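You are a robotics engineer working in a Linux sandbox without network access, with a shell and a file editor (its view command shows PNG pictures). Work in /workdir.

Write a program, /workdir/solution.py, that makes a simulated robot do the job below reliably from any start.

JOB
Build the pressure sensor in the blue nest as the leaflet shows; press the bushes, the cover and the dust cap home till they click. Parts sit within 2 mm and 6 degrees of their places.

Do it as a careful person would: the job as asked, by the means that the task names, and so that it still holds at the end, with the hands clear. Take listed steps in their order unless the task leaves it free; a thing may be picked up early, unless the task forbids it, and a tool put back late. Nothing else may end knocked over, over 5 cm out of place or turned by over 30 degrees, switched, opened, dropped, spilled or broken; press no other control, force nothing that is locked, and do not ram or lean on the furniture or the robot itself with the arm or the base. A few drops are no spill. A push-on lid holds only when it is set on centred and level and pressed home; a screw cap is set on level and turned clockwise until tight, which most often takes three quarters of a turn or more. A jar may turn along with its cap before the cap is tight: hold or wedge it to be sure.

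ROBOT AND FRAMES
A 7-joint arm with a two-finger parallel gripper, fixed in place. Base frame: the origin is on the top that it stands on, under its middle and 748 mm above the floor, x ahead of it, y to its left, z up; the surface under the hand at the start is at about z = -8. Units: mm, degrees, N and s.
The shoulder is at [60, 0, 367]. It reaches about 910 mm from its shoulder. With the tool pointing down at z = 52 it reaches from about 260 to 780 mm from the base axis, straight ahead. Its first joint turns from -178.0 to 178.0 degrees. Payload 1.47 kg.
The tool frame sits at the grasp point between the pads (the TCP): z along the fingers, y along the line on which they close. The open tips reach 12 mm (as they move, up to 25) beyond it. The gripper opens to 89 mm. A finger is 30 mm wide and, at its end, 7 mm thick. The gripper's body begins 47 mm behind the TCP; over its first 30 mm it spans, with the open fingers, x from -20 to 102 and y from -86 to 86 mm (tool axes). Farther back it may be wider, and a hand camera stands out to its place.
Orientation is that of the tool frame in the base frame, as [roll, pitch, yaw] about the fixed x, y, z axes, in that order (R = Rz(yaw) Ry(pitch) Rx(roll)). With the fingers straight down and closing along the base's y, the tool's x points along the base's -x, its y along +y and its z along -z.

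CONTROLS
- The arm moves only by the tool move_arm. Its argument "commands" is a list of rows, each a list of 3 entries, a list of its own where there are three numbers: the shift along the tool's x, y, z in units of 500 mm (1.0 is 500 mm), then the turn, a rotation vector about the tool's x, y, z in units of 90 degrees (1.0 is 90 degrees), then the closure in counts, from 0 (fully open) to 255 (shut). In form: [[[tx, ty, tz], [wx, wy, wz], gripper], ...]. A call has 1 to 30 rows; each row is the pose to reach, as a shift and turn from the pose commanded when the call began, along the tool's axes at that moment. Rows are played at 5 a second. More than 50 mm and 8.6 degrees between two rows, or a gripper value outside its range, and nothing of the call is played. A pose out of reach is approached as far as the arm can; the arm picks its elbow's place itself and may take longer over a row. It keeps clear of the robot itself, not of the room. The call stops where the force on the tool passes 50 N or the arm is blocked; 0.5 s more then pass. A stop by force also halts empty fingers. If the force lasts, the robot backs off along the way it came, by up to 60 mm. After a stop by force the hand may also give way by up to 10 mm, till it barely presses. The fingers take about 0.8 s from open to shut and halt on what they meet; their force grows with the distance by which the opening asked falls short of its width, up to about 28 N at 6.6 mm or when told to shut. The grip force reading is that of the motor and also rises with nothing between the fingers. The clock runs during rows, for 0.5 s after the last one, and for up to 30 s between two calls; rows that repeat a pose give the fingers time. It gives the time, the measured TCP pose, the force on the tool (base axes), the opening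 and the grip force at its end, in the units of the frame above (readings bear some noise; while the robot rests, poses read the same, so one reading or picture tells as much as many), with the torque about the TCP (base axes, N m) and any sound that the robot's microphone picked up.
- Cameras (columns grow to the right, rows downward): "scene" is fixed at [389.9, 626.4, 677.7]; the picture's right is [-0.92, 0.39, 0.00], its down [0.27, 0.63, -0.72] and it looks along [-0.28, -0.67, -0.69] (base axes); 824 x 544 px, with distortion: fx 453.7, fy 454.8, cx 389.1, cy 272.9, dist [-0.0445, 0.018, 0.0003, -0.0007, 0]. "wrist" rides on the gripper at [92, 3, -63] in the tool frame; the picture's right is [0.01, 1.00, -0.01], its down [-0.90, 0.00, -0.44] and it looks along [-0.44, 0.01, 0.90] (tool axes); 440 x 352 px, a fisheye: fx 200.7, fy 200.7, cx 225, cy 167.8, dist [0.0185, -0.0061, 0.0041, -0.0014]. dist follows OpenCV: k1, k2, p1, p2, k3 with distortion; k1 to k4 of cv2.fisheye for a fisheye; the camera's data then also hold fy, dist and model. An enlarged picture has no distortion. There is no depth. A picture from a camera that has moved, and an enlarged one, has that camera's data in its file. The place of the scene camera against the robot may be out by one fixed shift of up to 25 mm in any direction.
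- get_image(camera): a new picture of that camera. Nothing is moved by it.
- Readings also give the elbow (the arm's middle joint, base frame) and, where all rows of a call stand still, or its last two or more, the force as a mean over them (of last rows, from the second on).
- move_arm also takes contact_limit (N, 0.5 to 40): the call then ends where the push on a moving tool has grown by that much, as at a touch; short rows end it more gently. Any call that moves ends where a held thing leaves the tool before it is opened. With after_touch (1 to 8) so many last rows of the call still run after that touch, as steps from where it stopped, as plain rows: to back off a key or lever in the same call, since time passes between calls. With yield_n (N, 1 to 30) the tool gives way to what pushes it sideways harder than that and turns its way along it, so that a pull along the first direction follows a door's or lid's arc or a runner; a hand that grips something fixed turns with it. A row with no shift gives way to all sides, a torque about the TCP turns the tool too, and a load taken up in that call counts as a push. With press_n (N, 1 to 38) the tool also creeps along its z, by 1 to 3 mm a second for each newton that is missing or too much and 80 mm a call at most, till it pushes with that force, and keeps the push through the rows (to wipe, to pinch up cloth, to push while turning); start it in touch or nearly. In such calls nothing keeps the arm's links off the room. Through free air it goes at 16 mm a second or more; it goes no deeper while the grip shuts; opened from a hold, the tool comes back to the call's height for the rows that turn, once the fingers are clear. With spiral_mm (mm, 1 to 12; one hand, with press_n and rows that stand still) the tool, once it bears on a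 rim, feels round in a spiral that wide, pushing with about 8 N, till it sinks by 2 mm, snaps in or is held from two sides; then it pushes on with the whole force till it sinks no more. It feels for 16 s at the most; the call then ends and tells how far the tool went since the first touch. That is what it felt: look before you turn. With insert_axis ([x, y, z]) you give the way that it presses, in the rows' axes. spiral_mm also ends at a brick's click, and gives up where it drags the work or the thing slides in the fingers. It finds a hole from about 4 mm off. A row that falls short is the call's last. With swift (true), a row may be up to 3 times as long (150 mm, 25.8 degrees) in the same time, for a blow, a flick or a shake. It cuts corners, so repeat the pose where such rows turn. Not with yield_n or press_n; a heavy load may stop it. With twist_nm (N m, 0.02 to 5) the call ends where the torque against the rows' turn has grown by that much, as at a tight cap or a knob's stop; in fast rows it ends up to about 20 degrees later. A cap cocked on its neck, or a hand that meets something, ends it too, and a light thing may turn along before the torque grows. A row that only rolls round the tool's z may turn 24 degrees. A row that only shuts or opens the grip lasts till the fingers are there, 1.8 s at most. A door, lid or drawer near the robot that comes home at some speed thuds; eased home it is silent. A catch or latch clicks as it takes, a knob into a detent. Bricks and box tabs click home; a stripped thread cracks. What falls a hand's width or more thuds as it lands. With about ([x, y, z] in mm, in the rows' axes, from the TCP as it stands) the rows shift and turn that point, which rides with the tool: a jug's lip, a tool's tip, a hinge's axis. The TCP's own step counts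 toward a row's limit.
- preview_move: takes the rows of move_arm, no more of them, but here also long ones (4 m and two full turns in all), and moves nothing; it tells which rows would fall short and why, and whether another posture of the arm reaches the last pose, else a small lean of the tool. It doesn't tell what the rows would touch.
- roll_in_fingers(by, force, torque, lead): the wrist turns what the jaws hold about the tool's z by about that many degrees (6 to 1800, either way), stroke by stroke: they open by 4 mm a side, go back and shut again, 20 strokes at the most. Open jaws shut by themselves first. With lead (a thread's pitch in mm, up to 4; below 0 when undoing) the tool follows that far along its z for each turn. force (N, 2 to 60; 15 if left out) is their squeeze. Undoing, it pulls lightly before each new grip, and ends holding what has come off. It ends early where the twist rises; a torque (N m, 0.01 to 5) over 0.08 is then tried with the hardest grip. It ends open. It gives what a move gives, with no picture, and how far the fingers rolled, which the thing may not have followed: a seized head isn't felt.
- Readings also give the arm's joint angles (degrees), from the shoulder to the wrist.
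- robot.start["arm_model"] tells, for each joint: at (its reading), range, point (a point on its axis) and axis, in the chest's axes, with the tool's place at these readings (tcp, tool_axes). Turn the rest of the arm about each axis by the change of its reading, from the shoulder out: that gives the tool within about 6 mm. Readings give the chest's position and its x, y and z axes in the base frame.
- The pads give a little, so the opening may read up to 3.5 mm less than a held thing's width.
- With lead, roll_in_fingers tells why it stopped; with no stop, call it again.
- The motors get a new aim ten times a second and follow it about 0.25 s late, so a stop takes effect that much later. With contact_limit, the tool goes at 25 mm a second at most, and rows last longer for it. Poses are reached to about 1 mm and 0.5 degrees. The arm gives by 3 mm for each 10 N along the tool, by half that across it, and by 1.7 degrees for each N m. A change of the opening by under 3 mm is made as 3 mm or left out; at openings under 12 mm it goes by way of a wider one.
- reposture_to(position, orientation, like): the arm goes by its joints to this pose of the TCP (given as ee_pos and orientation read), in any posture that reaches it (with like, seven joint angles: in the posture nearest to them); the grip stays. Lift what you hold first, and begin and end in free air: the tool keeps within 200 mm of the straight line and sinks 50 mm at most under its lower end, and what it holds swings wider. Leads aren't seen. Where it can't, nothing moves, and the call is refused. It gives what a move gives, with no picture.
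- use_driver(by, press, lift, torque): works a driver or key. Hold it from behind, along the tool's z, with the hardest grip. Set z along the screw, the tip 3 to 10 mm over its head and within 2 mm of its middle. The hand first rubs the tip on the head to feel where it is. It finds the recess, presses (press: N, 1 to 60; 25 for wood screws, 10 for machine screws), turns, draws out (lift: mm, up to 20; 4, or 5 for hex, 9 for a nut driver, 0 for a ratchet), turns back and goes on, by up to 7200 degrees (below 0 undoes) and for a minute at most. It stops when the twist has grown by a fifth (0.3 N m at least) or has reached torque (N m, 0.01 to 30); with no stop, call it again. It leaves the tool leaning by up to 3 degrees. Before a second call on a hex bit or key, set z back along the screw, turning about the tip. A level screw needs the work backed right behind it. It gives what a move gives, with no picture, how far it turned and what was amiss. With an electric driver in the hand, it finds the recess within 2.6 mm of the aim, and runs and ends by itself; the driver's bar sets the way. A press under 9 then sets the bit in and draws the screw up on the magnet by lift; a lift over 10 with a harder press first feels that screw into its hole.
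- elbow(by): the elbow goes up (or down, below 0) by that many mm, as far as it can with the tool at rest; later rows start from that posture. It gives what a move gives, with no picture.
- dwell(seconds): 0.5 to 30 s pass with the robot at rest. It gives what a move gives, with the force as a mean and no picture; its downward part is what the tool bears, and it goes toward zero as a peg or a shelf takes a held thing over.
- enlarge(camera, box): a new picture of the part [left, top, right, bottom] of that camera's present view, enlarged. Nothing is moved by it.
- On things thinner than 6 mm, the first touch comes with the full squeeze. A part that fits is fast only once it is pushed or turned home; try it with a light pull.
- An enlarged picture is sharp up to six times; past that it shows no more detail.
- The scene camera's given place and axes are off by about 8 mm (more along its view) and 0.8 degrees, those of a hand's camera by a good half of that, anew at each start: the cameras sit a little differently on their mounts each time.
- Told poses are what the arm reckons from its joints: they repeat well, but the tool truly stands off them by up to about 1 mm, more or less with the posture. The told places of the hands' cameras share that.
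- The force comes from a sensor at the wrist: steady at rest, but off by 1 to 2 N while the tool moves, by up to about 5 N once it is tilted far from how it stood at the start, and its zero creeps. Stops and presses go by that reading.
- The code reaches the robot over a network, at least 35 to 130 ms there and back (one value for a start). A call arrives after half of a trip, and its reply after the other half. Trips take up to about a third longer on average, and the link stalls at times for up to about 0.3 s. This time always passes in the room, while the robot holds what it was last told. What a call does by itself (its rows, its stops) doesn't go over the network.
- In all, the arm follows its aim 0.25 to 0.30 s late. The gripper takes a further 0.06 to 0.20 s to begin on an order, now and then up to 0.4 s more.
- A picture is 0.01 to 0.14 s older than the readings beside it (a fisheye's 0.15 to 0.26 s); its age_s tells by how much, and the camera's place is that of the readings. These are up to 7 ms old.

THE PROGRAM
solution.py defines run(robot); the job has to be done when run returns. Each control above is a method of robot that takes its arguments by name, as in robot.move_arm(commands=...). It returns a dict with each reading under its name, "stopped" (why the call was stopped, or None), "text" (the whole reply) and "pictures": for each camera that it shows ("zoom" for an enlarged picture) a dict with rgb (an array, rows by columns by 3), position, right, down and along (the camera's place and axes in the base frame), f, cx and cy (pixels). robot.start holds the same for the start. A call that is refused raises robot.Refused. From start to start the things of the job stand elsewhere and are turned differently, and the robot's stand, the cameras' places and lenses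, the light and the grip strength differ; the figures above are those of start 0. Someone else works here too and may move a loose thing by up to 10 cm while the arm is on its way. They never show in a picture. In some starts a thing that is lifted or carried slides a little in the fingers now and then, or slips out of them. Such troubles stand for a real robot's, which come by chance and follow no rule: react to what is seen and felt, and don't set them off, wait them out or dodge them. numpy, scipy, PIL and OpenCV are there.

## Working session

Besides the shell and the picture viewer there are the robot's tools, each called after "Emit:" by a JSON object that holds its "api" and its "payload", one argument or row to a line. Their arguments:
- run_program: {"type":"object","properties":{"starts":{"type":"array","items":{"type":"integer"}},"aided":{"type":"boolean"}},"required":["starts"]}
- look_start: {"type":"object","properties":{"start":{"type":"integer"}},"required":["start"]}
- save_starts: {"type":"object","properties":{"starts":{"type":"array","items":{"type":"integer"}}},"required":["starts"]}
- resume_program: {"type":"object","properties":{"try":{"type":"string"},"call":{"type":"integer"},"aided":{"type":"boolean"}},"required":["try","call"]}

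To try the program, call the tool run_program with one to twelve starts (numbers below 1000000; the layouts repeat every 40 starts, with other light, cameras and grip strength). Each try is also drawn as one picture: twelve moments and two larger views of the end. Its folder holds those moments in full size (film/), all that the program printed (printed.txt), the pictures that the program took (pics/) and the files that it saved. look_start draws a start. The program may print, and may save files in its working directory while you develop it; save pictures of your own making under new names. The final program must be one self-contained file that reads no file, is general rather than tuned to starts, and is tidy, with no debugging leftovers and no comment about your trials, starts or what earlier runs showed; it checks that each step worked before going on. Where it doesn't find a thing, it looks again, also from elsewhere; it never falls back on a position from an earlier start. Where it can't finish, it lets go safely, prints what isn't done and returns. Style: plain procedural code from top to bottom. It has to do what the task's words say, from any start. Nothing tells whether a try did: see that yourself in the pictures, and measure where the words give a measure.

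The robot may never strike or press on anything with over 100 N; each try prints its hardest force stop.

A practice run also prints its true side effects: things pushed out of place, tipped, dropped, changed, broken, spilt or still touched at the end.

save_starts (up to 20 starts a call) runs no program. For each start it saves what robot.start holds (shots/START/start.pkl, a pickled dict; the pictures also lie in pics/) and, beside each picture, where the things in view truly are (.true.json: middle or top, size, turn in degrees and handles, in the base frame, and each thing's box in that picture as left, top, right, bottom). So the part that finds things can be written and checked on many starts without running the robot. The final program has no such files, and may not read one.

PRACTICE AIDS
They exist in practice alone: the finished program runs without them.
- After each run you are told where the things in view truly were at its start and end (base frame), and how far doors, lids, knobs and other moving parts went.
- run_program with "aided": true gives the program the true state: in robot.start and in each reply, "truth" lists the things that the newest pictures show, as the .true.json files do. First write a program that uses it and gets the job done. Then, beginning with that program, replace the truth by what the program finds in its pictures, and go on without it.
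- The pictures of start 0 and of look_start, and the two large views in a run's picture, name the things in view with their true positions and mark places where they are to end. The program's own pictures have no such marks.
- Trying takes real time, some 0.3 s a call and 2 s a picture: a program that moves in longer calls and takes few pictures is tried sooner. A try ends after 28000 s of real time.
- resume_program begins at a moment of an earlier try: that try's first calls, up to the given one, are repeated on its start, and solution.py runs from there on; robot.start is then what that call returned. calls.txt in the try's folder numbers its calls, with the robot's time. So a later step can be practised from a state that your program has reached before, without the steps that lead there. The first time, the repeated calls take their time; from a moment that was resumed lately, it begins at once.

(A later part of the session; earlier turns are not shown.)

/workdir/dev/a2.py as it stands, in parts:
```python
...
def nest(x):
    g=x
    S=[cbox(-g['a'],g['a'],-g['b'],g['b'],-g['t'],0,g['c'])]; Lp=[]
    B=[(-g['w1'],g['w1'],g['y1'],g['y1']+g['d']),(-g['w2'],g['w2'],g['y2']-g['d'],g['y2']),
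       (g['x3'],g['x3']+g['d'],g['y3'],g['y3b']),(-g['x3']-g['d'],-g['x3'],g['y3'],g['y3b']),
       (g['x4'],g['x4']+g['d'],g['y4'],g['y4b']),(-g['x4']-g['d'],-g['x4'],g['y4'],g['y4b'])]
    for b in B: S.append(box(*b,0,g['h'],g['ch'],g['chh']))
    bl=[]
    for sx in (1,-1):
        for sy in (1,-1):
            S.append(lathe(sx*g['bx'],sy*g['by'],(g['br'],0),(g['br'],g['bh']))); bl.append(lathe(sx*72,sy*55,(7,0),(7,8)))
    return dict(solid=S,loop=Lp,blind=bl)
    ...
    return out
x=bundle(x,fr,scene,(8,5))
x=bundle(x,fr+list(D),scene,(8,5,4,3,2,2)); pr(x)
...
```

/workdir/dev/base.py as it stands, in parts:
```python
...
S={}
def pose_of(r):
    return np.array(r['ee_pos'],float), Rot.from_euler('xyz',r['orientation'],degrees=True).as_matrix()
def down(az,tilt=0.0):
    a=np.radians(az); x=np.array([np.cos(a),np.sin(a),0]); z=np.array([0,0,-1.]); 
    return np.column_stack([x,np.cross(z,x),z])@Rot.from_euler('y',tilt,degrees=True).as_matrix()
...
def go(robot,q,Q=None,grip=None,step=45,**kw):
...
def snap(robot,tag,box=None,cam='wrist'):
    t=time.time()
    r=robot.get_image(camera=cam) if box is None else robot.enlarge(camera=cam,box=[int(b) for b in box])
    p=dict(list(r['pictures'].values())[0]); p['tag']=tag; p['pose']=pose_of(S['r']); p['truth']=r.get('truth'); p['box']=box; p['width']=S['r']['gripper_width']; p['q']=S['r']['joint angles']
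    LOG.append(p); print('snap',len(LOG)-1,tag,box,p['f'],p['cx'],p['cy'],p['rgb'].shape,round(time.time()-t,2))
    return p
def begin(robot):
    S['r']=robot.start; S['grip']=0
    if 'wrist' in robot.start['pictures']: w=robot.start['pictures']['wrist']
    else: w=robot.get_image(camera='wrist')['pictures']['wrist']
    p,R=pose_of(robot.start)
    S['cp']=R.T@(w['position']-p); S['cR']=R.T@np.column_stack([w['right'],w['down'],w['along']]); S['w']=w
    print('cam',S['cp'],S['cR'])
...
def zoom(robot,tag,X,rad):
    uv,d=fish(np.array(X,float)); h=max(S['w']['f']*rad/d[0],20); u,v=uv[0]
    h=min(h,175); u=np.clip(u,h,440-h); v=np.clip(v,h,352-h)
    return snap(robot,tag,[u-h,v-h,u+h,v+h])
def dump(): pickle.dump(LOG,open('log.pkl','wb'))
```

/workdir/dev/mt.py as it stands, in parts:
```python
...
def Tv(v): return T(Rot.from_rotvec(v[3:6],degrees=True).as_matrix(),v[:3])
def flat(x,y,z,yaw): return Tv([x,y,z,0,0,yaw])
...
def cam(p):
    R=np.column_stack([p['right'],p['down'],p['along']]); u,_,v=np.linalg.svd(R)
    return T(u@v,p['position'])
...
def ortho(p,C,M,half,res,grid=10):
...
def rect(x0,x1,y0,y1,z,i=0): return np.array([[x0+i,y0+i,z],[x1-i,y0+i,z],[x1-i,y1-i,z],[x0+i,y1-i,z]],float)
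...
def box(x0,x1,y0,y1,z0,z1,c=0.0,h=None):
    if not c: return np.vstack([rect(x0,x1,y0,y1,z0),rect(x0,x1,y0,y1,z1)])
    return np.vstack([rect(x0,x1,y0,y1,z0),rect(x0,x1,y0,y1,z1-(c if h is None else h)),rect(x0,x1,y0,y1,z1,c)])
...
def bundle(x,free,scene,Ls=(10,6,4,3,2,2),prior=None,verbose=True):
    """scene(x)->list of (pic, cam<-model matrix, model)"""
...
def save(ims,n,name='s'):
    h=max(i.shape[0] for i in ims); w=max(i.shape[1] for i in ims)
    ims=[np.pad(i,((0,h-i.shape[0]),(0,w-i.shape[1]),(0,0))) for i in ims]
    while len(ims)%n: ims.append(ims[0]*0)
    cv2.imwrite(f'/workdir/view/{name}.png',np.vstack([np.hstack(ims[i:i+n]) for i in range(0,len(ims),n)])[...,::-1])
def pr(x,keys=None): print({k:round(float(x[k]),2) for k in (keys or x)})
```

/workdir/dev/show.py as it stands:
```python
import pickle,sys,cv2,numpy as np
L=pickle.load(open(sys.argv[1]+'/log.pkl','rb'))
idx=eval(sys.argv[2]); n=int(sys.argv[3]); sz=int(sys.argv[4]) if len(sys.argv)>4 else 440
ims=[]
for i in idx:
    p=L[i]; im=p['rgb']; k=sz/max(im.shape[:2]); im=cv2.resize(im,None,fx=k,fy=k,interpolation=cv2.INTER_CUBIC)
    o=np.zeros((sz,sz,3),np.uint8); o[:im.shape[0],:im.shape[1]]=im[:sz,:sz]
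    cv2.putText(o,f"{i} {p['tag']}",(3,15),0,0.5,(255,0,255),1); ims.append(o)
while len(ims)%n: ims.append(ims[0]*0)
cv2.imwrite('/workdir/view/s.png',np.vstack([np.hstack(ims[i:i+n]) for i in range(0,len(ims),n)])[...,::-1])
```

View /workdir/view/s.png

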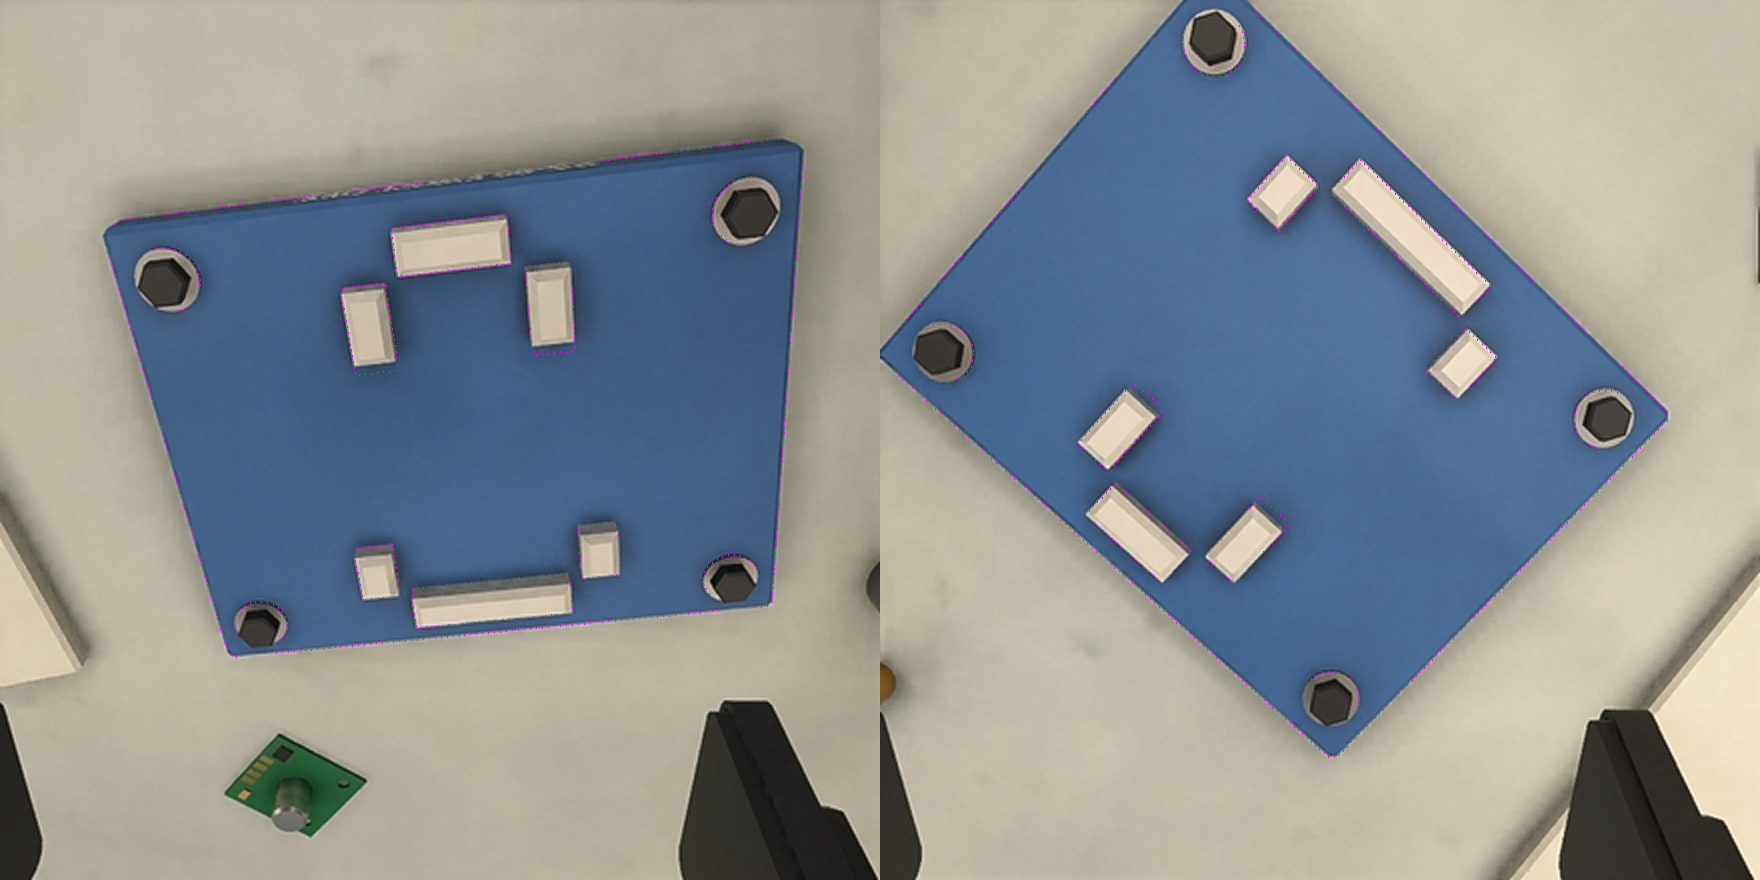

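```bash
cd /workdir/dev; python3 - <<'E'
s=open('a2.py').read()
s=s[:s.index("x=bundle(x,fr,scene,(8,5))")]
s=s.replace("for b in B: S.append(box(*b,0,g['h'],g['ch'],g['chh']))","for b in B: S.append(box(*b,0,g['h'],g['ch'],g['chh'])); Lp.append(rect(*b,g['h'],g['ch']))").replace("y4b=-21","y4b=-27")
s+='''
x=pickle.load(open('nestfit.pkl','rb')); x.update(y4b=-27.5,h=8,ch=2.5,chh=2.5)
L5=pickle.load(open('../runs/005_start0/log.pkl','rb'))
x=bundle(x,fr+list(D),scene,(3,3,2,2,2,2),verbose=False); pr(x)
V+= [L5[2]]*3+[L5[3]]
for i in range(3):
    x=bundle(x,fr+list(D),scene,(3,2,2,2,2),verbose=i==2); pr(x)
pickle.dump(x,open('nestfit2.pkl','wb'))
'''
open('a3.py','w').write(s)
E
python3 a3.py; cat > a4.py <<'E'
from mt import *
L=pickle.load(open('../runs/006_start0/log.pkl','rb')); L5=pickle.load(open('../runs/005_start0/log.pkl','rb'))
x=pickle.load(open('nestfit2.pkl','rb')); M=Tv([x['m%d'%i] for i in range(6)])
save([ortho(p,cam(p)@M,flat(117,282,z,3),62,7,5) for p,z in ((L5[4],19),(L[34],6),(L[36],6),(L[38],6))],2)
E
python3 a4.py
```

```text
{'px': 291.24, 'py': 219.39, 'pz': 3.9, 'yaw': -3.06, 'm0': 6.77, 'm1': 3.58, 'm2': 2.81, 'm3': -0.01, 'm4': -0.29, 'm5': 0.18}
{'a': 86.12, 'b': 68.92, 't': 13.32, 'c': 1.64, 'w1': 23.67, 'y1': 47.94, 'd': 10.74, 'w2': 14.0, 'y2': -50.09, 'x3': 27.48, 'y3': 31.3, 'y3b': 46.27, 'x4': 17.79, 'y4': -47.36, 'y4b': -28.03, 'h': 7.56, 'ch': 2.09, 'chh': 2.1, 'bx': 72.13, 'by': 54.92, 'br': 7.88, 'bh': 2.05, 'px': 290.69, 'py': 219.37, 'pz': 5.0, 'pa': 0.0, 'pb': 0.0, 'yaw': -2.31, 'm0': 6.96, 'm1': 2.32, 'm2': -4.73, 'm3': -0.37, 'm4': -0.25, 'm5': -0.56, 'fs': 0.0}
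{'a': 87.3, 'b': 69.87, 't': 13.45, 'c': 1.78, 'w1': 23.96, 'y1': 48.59, 'd': 10.85, 'w2': 14.16, 'y2': -50.75, 'x3': 27.84, 'y3': 31.73, 'y3b': 46.87, 'x4': 18.04, 'y4': -47.95, 'y4b': -28.4, 'h': 7.73, 'ch': 2.09, 'chh': 2.1, 'bx': 73.11, 'by': 55.67, 'br': 7.97, 'bh': 2.01, 'px': 290.53, 'py': 219.53, 'pz': 5.08, 'pa': 0.0, 'pb': 0.0, 'yaw': -2.7, 'm0': 7.9, 'm1': 2.82, 'm2': -7.88, 'm3': -0.27, 'm4': -0.45, 'm5': -0.22, 'fs': 0.0}
{'a': 87.3, 'b': 69.87, 't': 13.45, 'c': 1.77, 'w1': 23.96, 'y1': 48.59, 'd': 10.84, 'w2': 14.16, 'y2': -50.76, 'x3': 27.85, 'y3': 31.73, 'y3b': 46.87, 'x4': 18.05, 'y4': -47.95, 'y4b': -28.4, 'h': 7.73, 'ch': 2.09, 'chh': 2.09, 'bx': 73.11, 'by': 55.68, 'br': 7.97, 'bh': 2.04, 'px': 290.53, 'py': 219.53, 'pz': 5.08, 'pa': 0.0, 'pb': 0.0, 'yaw': -2.7, 'm0': 7.91, 'm1': 2.83, 'm2': -7.89, 'm3': -0.27, 'm4': -0.46, 'm5': -0.22, 'fs': 0.0}
L 3 n 8358 med 0.221
L 2 n 8241 med 0.209
L 2 n 8195 med 0.205
L 2 n 8209 med 0.206
L 2 n 8201 med 0.204
{'a': 87.3, 'b': 69.87, 't': 13.46, 'c': 1.78, 'w1': 23.96, 'y1': 48.59, 'd': 10.84, 'w2': 14.16, 'y2': -50.76, 'x3': 27.85, 'y3': 31.73, 'y3b': 46.87, 'x4': 18.05, 'y4': -47.95, 'y4b': -28.4, 'h': 7.72, 'ch': 2.09, 'chh': 2.09, 'bx': 73.11, 'by': 55.67, 'br': 7.97, 'bh': 2.04, 'px': 290.53, 'py': 219.53, 'pz': 5.08, 'pa': 0.0, 'pb': 0.0, 'yaw': -2.7, 'm0': 7.9, 'm1': 2.82, 'm2': -7.89, 'm3': -0.27, 'm4': -0.45, 'm5': -0.22, 'fs': 0.0}
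```

View /workdir/view/s.png

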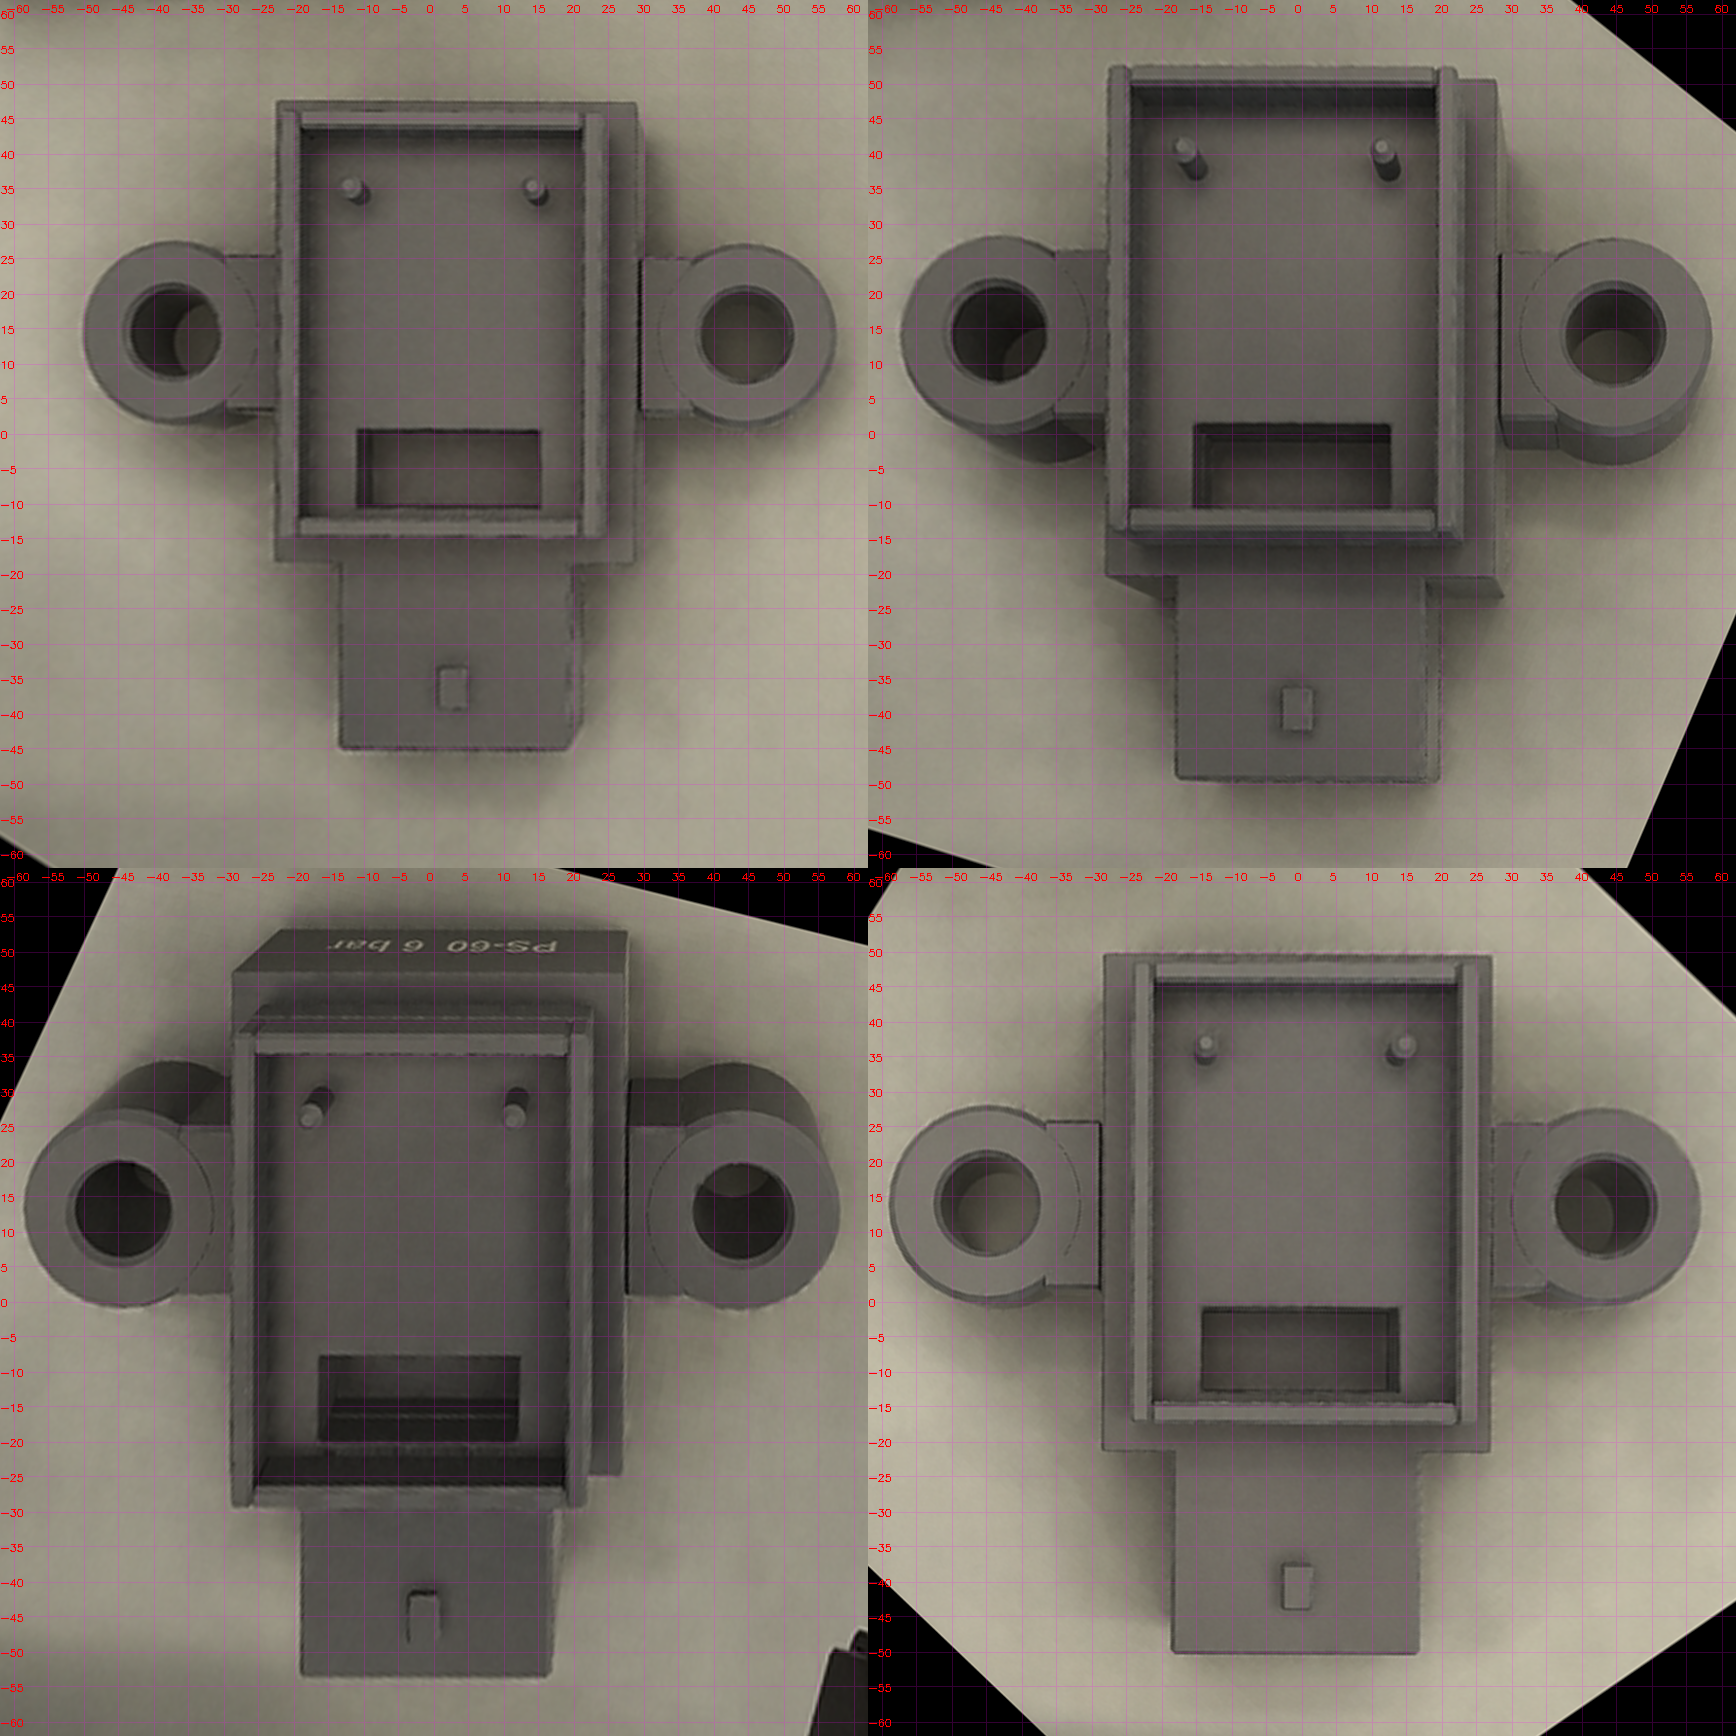

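```bash
cd /workdir; cat >> dev/base.py <<'E'
def fk(q):
    A=S['arm']; R=np.eye(3); t=np.array([0,0,367.]); P=[];W=[]
    for a,p,d in zip(A['axis'],A['point'],np.radians(np.array(q)-A['at'])):
        a=np.array(a)/np.linalg.norm(a); p=np.array(p); P.append(R@p+t); W.append(R@a)
        r=cv2.Rodrigues(a*d)[0]; t=t+R@(p-r@p); R=R@r
    return R@A['tcp']+t,R@np.array(A['tool_axes']).T,np.array(P),np.array(W)
def ik(p,R):
    az=np.degrees(np.arctan2(p[1],p[0]-60)); sp=(az-np.degrees(np.arctan2(R[1,0],R[0,0]))+180)%360-180
    q=np.array([az,20,0,125,0,35,sp]); w=np.array([1,1,.25,1,1,1,1])
    for i in range(60):
        t,Q,P,W=fk(q); e=np.r_[p-t,200*Rot.from_matrix(R@Q.T).as_rotvec()]
        if np.linalg.norm(e)<0.05: return q
        J=np.vstack([np.cross(W,t-P).T,200*W.T])*w
        d=np.degrees(w*(J.T@np.linalg.solve(J@J.T+25*np.eye(6),e))); q=q+d*min(1,15/abs(d).max())
        q=np.clip(q,*np.array(S['arm']['range']).T)
    return None
def rep(robot,q,Q):
    q=np.array(q,float); j=ik(q,Q)
    if j is None: print('no ik',q); return None
    t=time.time(); t0=S['r']['t']
    try: r=S['r']=robot.reposture_to(position=list(q),orientation=list(Rot.from_matrix(Q).as_euler('xyz',degrees=True)),like=list(j))
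    except robot.Refused as e: print('refused',q,j.round(),e); return None
    p,R=pose_of(r)
    print('rep',q.round(1),'err',(p-q).round(2),Rot.from_matrix(R@Q.T).as_rotvec(degrees=True).round(2),r['stopped'],j.round(),r['joint angles'],(fk(r['joint angles'])[0]-p).round(1),round(r['t']-t0,1),round(time.time()-t,2))
    return r
def view(robot,tag,c,az,tilt,dist,rad,off=0,side=0):
    Q=down(az,tilt)
    d=Q@S['cR']@Rot.from_rotvec([-off,side,0],degrees=True).apply([0,0,1])
    q=np.array(c,float)-d*dist-Q@S['cp']
    p,R=pose_of(S['r'])
    if ik(q,Q) is None: print('skip'); return
    if p[2]<80: go(robot,[p[0],p[1],90],None)
    if not rep(robot,[q[0],q[1],max(q[2],90)],Q): return
    if q[2]<90: go(robot,q,Q)
    S['r']=robot.dwell(seconds=0.5)
    return zoom(robot,tag,c,rad)
E
cat dev/base.py > solution.py; cat >> solution.py <<'E'
def run(robot):
    begin(robot); S['arm']=robot.start['arm_model']
    T={t['name']:t for t in robot.start['truth']}
    try:
        rep(robot,[300,300,330],down(120))
        r=rep(robot,[450,50,150],down(0)); print(r['text'])
        p=np.array([450,50,150.]); cmd=np.zeros(3)
        for kw,ds in (({},[[.25,0,0]]*16+[[0,.25,0]]*16+[[0,0,.25]]*16),({'contact_limit':5},[[0,0,.5]]*8+[[.25,0,0]]*8)):
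          for d in ds:
            r=S['r']=robot.move_arm(commands=[[list(np.array(d)/500),[0,0,0],0]]*2,**kw); cmd+=np.array(d)*[1,-1,-1]
            print('step',kw,cmd,(np.array(r['ee_pos'])-p).round(1),r['orientation'])
        c=[291,219,5]
        for az,d,off,side in ((-90,230,0,0),(0,230,0,0),(90,230,0,0),(170,230,0,0),(90,380,0,0),(0,380,-20,0),(40,280,-20,25),(40,280,-20,-25),(40,160,-5,0)): view(robot,'nest',c,az,0,d,105,off,side)
        for az,t in ((130,20),(130,-20),(40,-20),(-50,20),(-50,-20)): view(robot,'nest',c,az,t,230,105)
        for name,rad,dist in [('open housing',62,170),('stem cover',46,160),('circuit board',29,150),('contact block',19,130),('flanged bush',15,130),('dust cap',17,130),('gel ring',18,130),('stem seal',20,130),('cover gasket',50,150)]:
            c=np.array(T[name]['centre'],float)
            if name=='flanged bush': c=np.array([615,126,1.])
            a0=np.degrees(np.arctan2(c[1],c[0]-60))
            if name=='open housing':
                S['cp']=S['cp']+S['cR']@[7,2.3,-4.7]
            for az,off in ((-130,12),(-70,-20),(-40,12),(45,12),(130,12)):
                view(robot,name,c,a0+az,0,dist,rad,off)
        rep(robot,[420,120,300],down(60))
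        for az in (-70,20,110):
            rep(robot,[420,280,250],down(az)); robot.dwell(seconds=.5)
            snap(robot,'hand',[0,0,600,396],'scene')
        for az in (0,90,160):
            view(robot,'plate',[150,0,50],az,0,400,300,10)
    finally: dump()
E
```

```text
(no output)
```

Emit:
{"api": "run_program", "payload": {
  "starts": [0],
  "aided": true
}}

```text
start 0: the program ran to its end; ended at 382 s after 338 calls; force stops 0; side effects: none; picture: runs/007_start0/film.png
truly, at the start (base frame, mm): open housing middle [117.0, 282.0, 5.0], turned 3.0 degrees; contact block middle [437.0, 53.0, 2.0], turned 15.0 degrees; circuit board middle [377.0, 358.0, 0.0], turned 43.0 degrees; gel ring middle [576.0, 177.0, 12.0], turned 4.0 degrees; cover gasket middle [652.0, 261.0, 10.0], turned 3.0 degrees; stem seal middle [630.0, 181.0, 10.0], turned -179.0 degrees; stem cover middle [62.0, 382.0, 17.0], turned -80.0 degrees; flanged bush middle [615.0, 126.0, 1.0], turned -106.0 degrees; flanged bush middle [257.0, 72.0, 1.0], turned -156.0 degrees; dust cap middle [627.0, 59.0, 1.0], turned -141.0 degrees; leaflet middle [191.0, 583.0, 125.0], turned -11.0 degrees
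truly, at the end (base frame, mm): open housing middle [117.0, 282.0, 5.0], turned 3.0 degrees; contact block middle [437.0, 53.0, 2.0], turned 15.0 degrees; circuit board middle [377.0, 358.0, 0.0], turned 43.0 degrees; gel ring middle [576.0, 177.0, 12.0], turned 4.0 degrees; cover gasket middle [652.0, 261.0, 10.0], turned 3.0 degrees; stem seal middle [630.0, 181.0, 10.0], turned -179.0 degrees; stem cover middle [62.0, 382.0, 17.0], turned -80.0 degrees; flanged bush middle [615.0, 126.0, 1.0], turned -106.0 degrees; flanged bush middle [257.0, 72.0, 1.0], turned -156.0 degrees; dust cap middle [627.0, 59.0, 1.0], turned -141.0 degrees
np.float64(157.4540571907076), np.float64(143.62637860001104), np.float64(290.1422737693119), np.float64(276.3145951786153)] 577.7 225.1 77.8 (440, 440, 3) 0.63
go [642.9 267.4  90. ] err [-0.3  0.2 -0.3] None None [-0.8, -0.1, 0.5] 88.8 [23.8, 51.0, 1.2, 81.4, -1.3, 47.8, -43.4] [] 0.48
rep [645.2 251.4  90. ] err [ 0.32 -0.24  0.  ] [-0.04 -0.09 -0.19] None [  23.   50.    0.   83.    0.   47. -131.] [23.3, 50.0, -0.1, 83.2, 0.0, 46.7, -130.4] [ 0.3 -0.1  0.5] 3.3 1.72
go [645.2 251.4  60.2] err [-0.28  0.46 -0.27] [0.13 0.27 0.31] None [-0.5, -0.1, -0.2] 88.8 [22.8, 53.7, 0.5, 82.1, -0.2, 44.4, -130.8] [] 0.54
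snap 57 cover gasket [np.float64(157.63649009121465), np.float64(144.07942710417026), np.float64(291.0340848864722), np.float64(277.4770218994279)] 572.1 223.4 75.6 (440, 440, 3) 0.65
rep [420. 120. 300.] err [-0.6 -0.1 -0.7] [ 0.07 -0.27 -0.3 ] None [ 18. -16.  -0. 138.   0.  58. -42.] [19.1, -15.8, -0.6, 138.0, -0.2, 57.5, -41.1] [0.3 0.2 0.7] 2.6 1.52
rep [420. 280. 250.] err [0.3 0.  0.1] [-0.03  0.09  0.2 ] None [ 38.   3.   0. 127.   0.  50. 108.] [30.2, 3.1, 7.7, 126.8, -0.5, 50.3, 108.0] [-0.2 -0.3 -0.4] 3.7 2.06
snap 58 hand [0, 0, 600, 396] 607.5 534.9 374.7 (543, 824, 3) 0.92
rep [420. 280. 250.] err [ 0.   0.5 -0.3] [-0.19 -0.07  0.2 ] None [ 38.   3.   0. 127.   0.  50.  18.] [27.3, 3.2, 10.8, 126.8, -1.1, 50.2, 18.6] [ 0.1 -0.2 -0.4] 3.6 1.38
snap 59 hand [0, 0, 600, 396] 607.5 534.9 374.7 (543, 824, 3) 0.81
rep [420. 280. 250.] err [-0.1  0.4  0. ] [-0.13  0.06 -0.1 ] None [ 38.   3.  -0. 127.   0.  50. -72.] [24.3, 3.1, 13.8, 126.8, -1.0, 50.3, -71.2] [-0.3  0.2  0.2] 3.7 1.39
snap 60 hand [0, 0, 600, 396] 607.5 534.9 374.7 (543, 824, 3) 0.81
rep [295.6  14.8 304.9] err [-0.   -0.16 -0.4 ] [0.2 0.1 0.1] None [  4. -49.  -0. 160.   0.  70.   4.] [3.4, -49.3, 0.0, 159.6, 0.2, 69.7, 3.2] [0.2 0.1 0.5] 3.4 1.25
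snap 61 plate [np.float64(74.1739997699905), np.float64(50.84583834975359), np.float64(375.32816142023694), np.float64(352.0)] 102.6 219.8 219.8 (440, 440, 3) 0.72
rep [135.2 145.6 304.9] err [-0.54  0.3  -0.2 ] [-0.   0.   0.2] None [ 63. -71.  -0. 167.   0.  84. -27.] [61.9, -71.4, 0.7, 167.4, 0.7, 84.0, -28.1] [-0.1 -0.1  0.1] 2.0 1.07
snap 62 plate [np.float64(74.67661547278576), np.float64(50.88087553374885), np.float64(375.79573993903693), np.float64(352.0)] 102.6 219.8 219.8 (440, 440, 3) 0.72
refused [  8.12864035  35.9279742  304.89900148] [ 145. -104.   -0.  171.    0.  113.  -15.] it found no way there; nothing moved
```

```bash
cd /workdir; head -20 runs/007_start0/printed.txt | cut -c1-200; grep '^step' runs/007_start0/printed.txt | cut -c6-; grep -E '^(rep|ref|skip|no ik)' runs/007_start0/printed.txt | cut -c1-220 | sed -n 3,24p; python3 dev/show.py runs/007_start0 '[58,59,60,61,62]' 3 600
```

```text
cam [ 90.9   2.7 -62.3] [[ 0.0106 -0.8967 -0.4425]
 [ 0.9999  0.006   0.0119]
 [-0.0081 -0.4426  0.8967]]
rep [300. 300. 330.] err [ 0.7 -1.9  0.1] [ 0.22  0.01 -0.4 ] None [ 51. -16.  -0. 133.   0.  63. -69.] [52.2, -16.8, -1.1, 133.7, -0.2, 62.9, -68.4] [-0.1 -0.1  0.3] 1.3 0.8
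rep [450.  50. 150.] err [ 0.2 -0.4 -0.6] [ 0.2 -0.2  0.1] None [  7.   5.  -0. 145.   0.  30.   7.] [6.5, 5.1, 0.7, 144.9, 0.2, 29.8, 7.0] [0.3 0.2 0.5] 2.3 1.26
t: 3.6
ee_pos: [450.2, 49.6, 149.4]
orientation: [-179.8, -0.2, 0.1]
ft_force: [-0.2, 0.3, -0.1]
torque: [-0.05, -0.03, -0.01]
gripper_width: 88.8
gripper_force: 0.0
joint angles: [6.5, 5.1, 0.7, 144.9, 0.2, 29.8, 7.0]
elbow: [138.0, 8.8, 653.8]
chest position: [0.1, 0.1, 367.0]
chest axes: [[1.0, -0.0001, 0.0], [0.0001, 1.0, 0.0], [0.0, 0.0, 1.0]]
step {} [0.25 0.   0.  ] [ 0.3  0.  -0.2] [-179.9, -0.2, 0.2]
step {} [0.5 0.  0. ] [ 0.3  0.  -0.3] [-179.9, -0.2, 0.2]
step {} [0.75 0.   0.  ] [ 0.3  0.  -0.3] [-179.9, -0.2, 0.2]
step {} [1. 0. 0.] [ 0.3  0.  -0.3] [-179.9, -0.2, 0.2]
{} [0.25 0.   0.  ] [ 0.3  0.  -0.2] [-179.9, -0.2, 0.2]
{} [0.5 0.  0. ] [ 0.3  0.  -0.3] [-179.9, -0.2, 0.2]
{} [0.75 0.   0.  ] [ 0.3  0.  -0.3] [-179.9, -0.2, 0.2]
{} [1. 0. 0.] [ 0.3  0.  -0.3] [-179.9, -0.2, 0.2]
{} [1.25 0.   0.  ] [ 1.4 -0.3 -0.2] [-179.9, -0.2, 0.2]
{} [1.5 0.  0. ] [ 1.3 -0.2 -0.2] [-179.9, -0.2, 0.2]
{} [1.75 0.   0.  ] [ 1.3 -0.2 -0.2] [-179.9, -0.2, 0.2]
{} [2. 0. 0.] [ 1.3 -0.2 -0.2] [-179.9, -0.2, 0.2]
{} [2.25 0.   0.  ] [ 1.3 -0.2 -0.2] [-179.9, -0.2, 0.2]
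{} [2.5 0.  0. ] [ 1.3 -0.2 -0.2] [-179.9, -0.2, 0.2]
{} [2.75 0.   0.  ] [ 2.6  0.4 -0.2] [-179.9, -0.2, 0.2]
{} [3. 0. 0.] [ 2.5  0.3 -0.2] [-179.9, -0.2, 0.2]
{} [3.25 0.   0.  ] [ 2.5  0.3 -0.2] [-179.9, -0.2, 0.2]
{} [3.5 0.  0. ] [ 2.5  0.3 -0.2] [-179.9, -0.2, 0.2]
{} [3.75 0.   0.  ] [ 2.6  0.3 -0.2] [-179.9, -0.2, 0.2]
{} [4. 0. 0.] [ 3.6 -0.1 -0.4] [-179.9, -0.2, 0.2]
{} [ 4.   -0.25  0.  ] [ 3.5  0.  -0.4] [-179.9, -0.2, 0.2]
{} [ 4.  -0.5  0. ] [ 3.5  0.  -0.4] [-179.9, -0.2, 0.2]
{} [ 4.   -0.75  0.  ] [ 3.5  0.  -0.4] [-179.9, -0.2, 0.2]
{} [ 4. -1.  0.] [ 3.  -1.3 -0.3] [-179.9, -0.2, 0.2]
{} [ 4.   -1.25  0.  ] [ 3.1 -1.2 -0.4] [-179.9, -0.2, 0.2]
{} [ 4.  -1.5  0. ] [ 3.1 -1.2 -0.3] [-179.9, -0.2, 0.2]
{} [ 4.   -1.75  0.  ] [ 3.1 -1.2 -0.3] [-179.9, -0.2, 0.2]
{} [ 4. -2.  0.] [ 3.1 -1.2 -0.4] [-179.9, -0.2, 0.2]
{} [ 4.   -2.25  0.  ] [ 3.1 -1.2 -0.3] [-179.9, -0.2, 0.2]
{} [ 4.  -2.5  0. ] [ 2.8 -2.  -0.3] [-179.9, -0.2, 0.2]
{} [ 4.   -2.75  0.  ] [ 2.8 -2.  -0.3] [-179.9, -0.2, 0.2]
{} [ 4. -3.  0.] [ 2.8 -2.  -0.3] [-179.9, -0.2, 0.2]
{} [ 4.   -3.25  0.  ] [ 3.8 -2.6 -0.3] [-179.9, -0.2, 0.2]
{} [ 4.  -3.5  0. ] [ 3.7 -2.6 -0.3] [-179.9, -0.2, 0.2]
{} [ 4.   -3.75  0.  ] [ 3.  -3.4 -0.4] [-179.9, -0.2, 0.2]
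{} [ 4. -4.  0.] [ 3.  -3.3 -0.4] [-179.9, -0.2, 0.2]
{} [ 4.   -4.   -0.25] [ 3.  -3.3 -0.4] [-179.9, -0.2, 0.2]
{} [ 4.  -4.  -0.5] [ 3.  -3.3 -0.4] [-179.9, -0.2, 0.2]
{} [ 4.   -4.   -0.75] [ 3.  -3.3 -0.4] [-179.9, -0.2, 0.2]
{} [ 4. -4. -1.] [ 3.  -3.3 -0.4] [-179.9, -0.2, 0.2]
{} [ 4.   -4.   -1.25] [ 3.  -3.3 -0.4] [-179.9, -0.2, 0.2]
{} [ 4.  -4.  -1.5] [ 3.3 -3.2 -1.8] [-179.9, -0.2, 0.2]
{} [ 4.   -4.   -1.75] [ 3.3 -3.2 -1.7] [-179.9, -0.2, 0.2]
{} [ 4. -4. -2.] [ 3.3 -3.2 -1.7] [-179.9, -0.2, 0.2]
{} [ 4.   -4.   -2.25] [ 3.3 -3.2 -1.7] [-179.9, -0.2, 0.2]
{} [ 4.  -4.  -2.5] [ 3.3 -3.2 -1.7] [-179.9, -0.2, 0.2]
{} [ 4.   -4.   -2.75] [ 3.2 -3.3 -2.7] [-179.9, -0.2, 0.2]
{} [ 4. -4. -3.] [ 3.2 -3.3 -2.7] [-179.9, -0.2, 0.2]
{} [ 4.   -4.   -3.25] [ 3.2 -3.3 -2.6] [-179.9, -0.2, 0.2]
{} [ 4.  -4.  -3.5] [ 3.2 -3.3 -2.6] [-179.9, -0.2, 0.2]
{} [ 4.   -4.   -3.75] [ 3.2 -3.3 -2.7] [-179.9, -0.2, 0.2]
{} [ 4. -4. -4.] [ 3.3 -3.4 -3.6] [-179.9, -0.2, 0.2]
{'contact_limit': 5} [ 4.  -4.  -4.5] [ 3.3 -3.4 -3.6] [-179.9, -0.2, 0.2]
{'contact_limit': 5} [ 4. -4. -5.] [ 3.1 -3.3 -4.4] [-179.9, -0.2, 0.2]
{'contact_limit': 5} [ 4.  -4.  -5.5] [ 3.1 -3.3 -4.4] [-179.9, -0.2, 0.2]
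{'contact_limit': 5} [ 4. -4. -6.] [ 3.1 -3.4 -4.4] [-179.9, -0.2, 0.2]
{'contact_limit': 5} [ 4.  -4.  -6.5] [ 3.2 -3.4 -5.5] [-179.9, -0.2, 0.2]
{'contact_limit': 5} [ 4. -4. -7.] [ 3.2 -3.4 -5.4] [-179.9, -0.2, 0.2]
{'contact_limit': 5} [ 4.  -4.  -7.5] [ 3.1 -3.5 -6.6] [-179.9, -0.2, 0.2]
{'contact_limit': 5} [ 4. -4. -8.] [ 3.1 -3.5 -6.5] [-179.9, -0.2, 0.2]
{'contact_limit': 5} [ 4.25 -4.   -8.  ] [ 3.1 -3.5 -6.6] [-179.9, -0.2, 0.2]
{'contact_limit': 5} [ 4.5 -4.  -8. ] [ 3.1 -3.5 -6.6] [-179.9, -0.2, 0.2]
{'contact_limit': 5} [ 4.75 -4.   -8.  ] [ 3.1 -3.5 -6.6] [-179.9, -0.2, 0.2]
{'contact_limit': 5} [ 5. -4. -8.] [ 3.1 -3.5 -6.5] [-179.9, -0.2, 0.2]
{'contact_limit': 5} [ 5.25 -4.   -8.  ] [ 3.8 -3.5 -7.1] [-179.9, -0.2, 0.2]
{'contact_limit': 5} [ 5.5 -4.  -8. ] [ 3.8 -3.5 -7.1] [-179.9, -0.2, 0.2]
{'contact_limit': 5} [ 5.75 -4.   -8.  ] [ 3.8 -3.4 -7.1] [-179.9, -0.2, 0.2]
{'contact_limit': 5} [ 6. -4. -8.] [ 4.8 -3.8 -7. ] [-179.9, -0.2, 0.2]
rep [296.4 208.1 148.9] err [0.06 0.38 0.36] [-0.1  0.1  0.3] None [ 41.  -8.   0. 160.   0.  27. 131.] [42.1, -7.7, -0.8, 160.2, -0.2, 27.6, 131.3] [ 0.2 -0.2  0.2] 3.2 1.76
rep [301.9 224.4 148.9] err [-0.38  0.66 -0.04] [ 0.  -0.1  0.2] None [ 43.  -5.   0. 157.   0.  28.  43.] [48.1, -5.0, -5.4, 157.4, -1.2, 27.5, 43.7] [ 0.8 -0.2  0.2] 2.6 1.38
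rep [285.6 229.9 148.9] err [-0.26  0.13 -0.04] [ 0.2 -0.2 -0. ] None [ 46.  -6.  -0. 159.   0.  27. -44.] [47.4, -6.6, -2.0, 159.2, -0.5, 27.1, -44.0] [ 0.6 -0.1  0.4] 2.5 1.36
rep [279.3 215.5 148.9] err [ 0.05  0.07 -0.24] [0.12 0.08 0.1 ] None [  44.   -9.   -0.  162.    0.   27. -126.] [48.1, -9.1, -3.9, 161.8, -1.0, 27.1, -125.0] [0.3 0.6 0.5] 2.4 1.28
rep [283.8 296.2 283.4] err [-0.28  0.15  0.15] [ 0.1 -0.2 -0.2] None [ 53. -16.  -0. 141.   0.  55. -37.] [50.2, -16.0, 2.7, 141.0, 0.8, 54.8, -37.5] [ 0.3  0.3 -0. ] 2.5 1.33
rep [241.6 225.2 320.4] err [0.13 0.13 0.28] [ 0.1 -0.2 -0.1] None [ 51. -36.   0. 150.   0.  66.  51.] [49.2, -36.4, 1.8, 150.1, 1.1, 66.2, 50.2] [-0.3  0.5 -0.1] 2.6 1.41
rep [159.5 266.5 195.7] err [-0.21  0.35 -0.39] [-0.21  0.09  0.  ] None [ 70. -24.  -0. 164.   0.  40.  30.] [68.1, -23.5, 1.6, 163.8, 1.0, 40.0, 28.8] [ 0.2 -0.3  0.2] 1.3 0.78
rep [310.4  90.5 197.6] err [ 0.11  0.14 -0.17] [ 0.08  0.06 -0.1 ] None [ 20. -29.  -0. 167.   0.  42. -20.] [19.9, -28.7, -0.1, 167.2, 0.0, 41.6, -20.1] [-0.3 -0.3 -0.2] 1.8 1.05
rep [262.9 201.3  91.8] err [0.38 0.47 0.3 ] [-0.22 -0.05 -0.1 ] None [ 45.   2.  -0. 166.   0.  12.   5.] [41.9, 2.2, 2.7, 165.8, -1.3, 12.2, 6.0] [-0.4 -0.3 -0.2] 1.5 0.82
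rep [311.9 185.6 144. ] err [ 0.29 -0.12 -0.08] [-0.06  0.07  0.23] None [  27.   -3.    1.  156.   34.   37. -132.] [31.6, -3.1, -4.2, 155.9, 33.5, 36.7, -131.6] [-0.3 -0.   0.1] 3.5 1.8
rep [248.6 261.  136.5] err [-0.22  0.65 -0.04] [-0.02 -0.14 -0.07] None [ 64.   2.  -1. 152. -30.  39. -42.] [47.1, 1.7, 15.7, 151.5, -30.9, 39.1, -40.8] [-0.   0.2 -0.1] 2.5 1.39
rep [333.  261.4 136.5] err [0.05 0.32 0.06] [ 0.06 -0.08 -0.2 ] None [ 43.  16.   0. 129.   1.  54.   2.] [41.4, 16.4, 1.8, 129.2, 0.7, 54.3, 2.9] [ 0.2 -0.3  0.1] 1.7 0.9
rep [270.1 252.4 144. ] err [-0.19 -0.28 -0.08] [ 0.06 -0.07  0.03] None [ 60.   0.  -1. 151. -31.  39. 135.] [60.5, 0.4, -1.6, 151.5, -30.9, 39.0, 135.0] [ 0.   0.1 -0.1] 3.4 1.83
rep [333.4 177.  136.5] err [ 0.42 -0.05 -0.14] [ 0.12 -0.14 -0.07] None [ 23.   1.   1. 153.  33.  37.  46.] [41.1, 1.0, -16.6, 152.7, 34.2, 36.6, 45.1] [0.6 0.1 0.2] 2.6 1.35
rep [135.2 278.2  90. ] err [-0.47 -0.02  0.2 ] [-0.16 -0.13  0.23] None [ 75.   3.   0. 165.   0.  12. 126.] [69.0, 3.0, 5.5, 165.4, -2.1, 11.7, 127.8] [ 0.2  0.1 -0.1] 2.4 1.24
rep [ 43.7 282.3 106.4] err [ 0.   -0.49  0.61] [-0.08 -0.11  0.23] None [ 93.  -3.   0. 167.   0.  16.  85.] [82.2, -2.8, 11.7, 166.9, 1.8, 15.9, 83.4] [-0.1  0.   0. ] 1.6 1.14
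rep [120.8 300.2  90. ] err [-0.08  0.03  0.  ] [-0.11  0.3  -0.07] None [ 79.   5.   0. 162.   0.  13.  40.] [72.4, 5.4, 5.7, 161.9, -1.0, 13.0, 40.5] [-0.4 -0.5 -0.3] 1.6 0.94
rep [ 99.2 287.3  90. ] err [-0.33 -0.25 -0.2 ] [ 0.11 -0.17  0.13] None [ 82.   3.  -0. 165.   0.  12. -41.] [71.5, 3.3, 9.9, 165.2, -3.6, 11.5, -38.7] [0.2 0.1 0. ] 2.4 1.68
refused [110.12276508 264.76350256  90.        ] [  79.    1.   -0.  169.    0.   10. -129.] it found no way there; nothing moved
rep [ 75.8 385.7  90. ] err [-0.25  0.3   0.2 ] [ 0.06  0.08 -0.  ] None [ 88.  15.   0. 146.   0.  19. 128.] [89.7, 15.1, -1.7, 146.2, 1.6, 18.7, 126.7] [-0.4  0.1 -0.3] 4.1 2.16
rep [-11.  367.7 108.5] err [-0.22  0.32  0.55] [ 0.13 -0.06 -0.1 ] None [101.  10.   0. 149.   0.  21.  81.] [98.5, 9.9, 2.3, 148.9, -1.3, 21.1, 82.3] [-0.1 -0.1 -0.2] 1.7 0.99
rep [ 58.3 395.8  90. ] err [ 0.   -0.55 -0.4 ] [-0.08  0.06  0.1 ] None [ 90.  16.   0. 144.   0.  20.  41.] [90.5, 16.3, -0.2, 144.2, 0.4, 19.6, 40.1] [-0.2  0.5  0. ] 1.7 0.9
```

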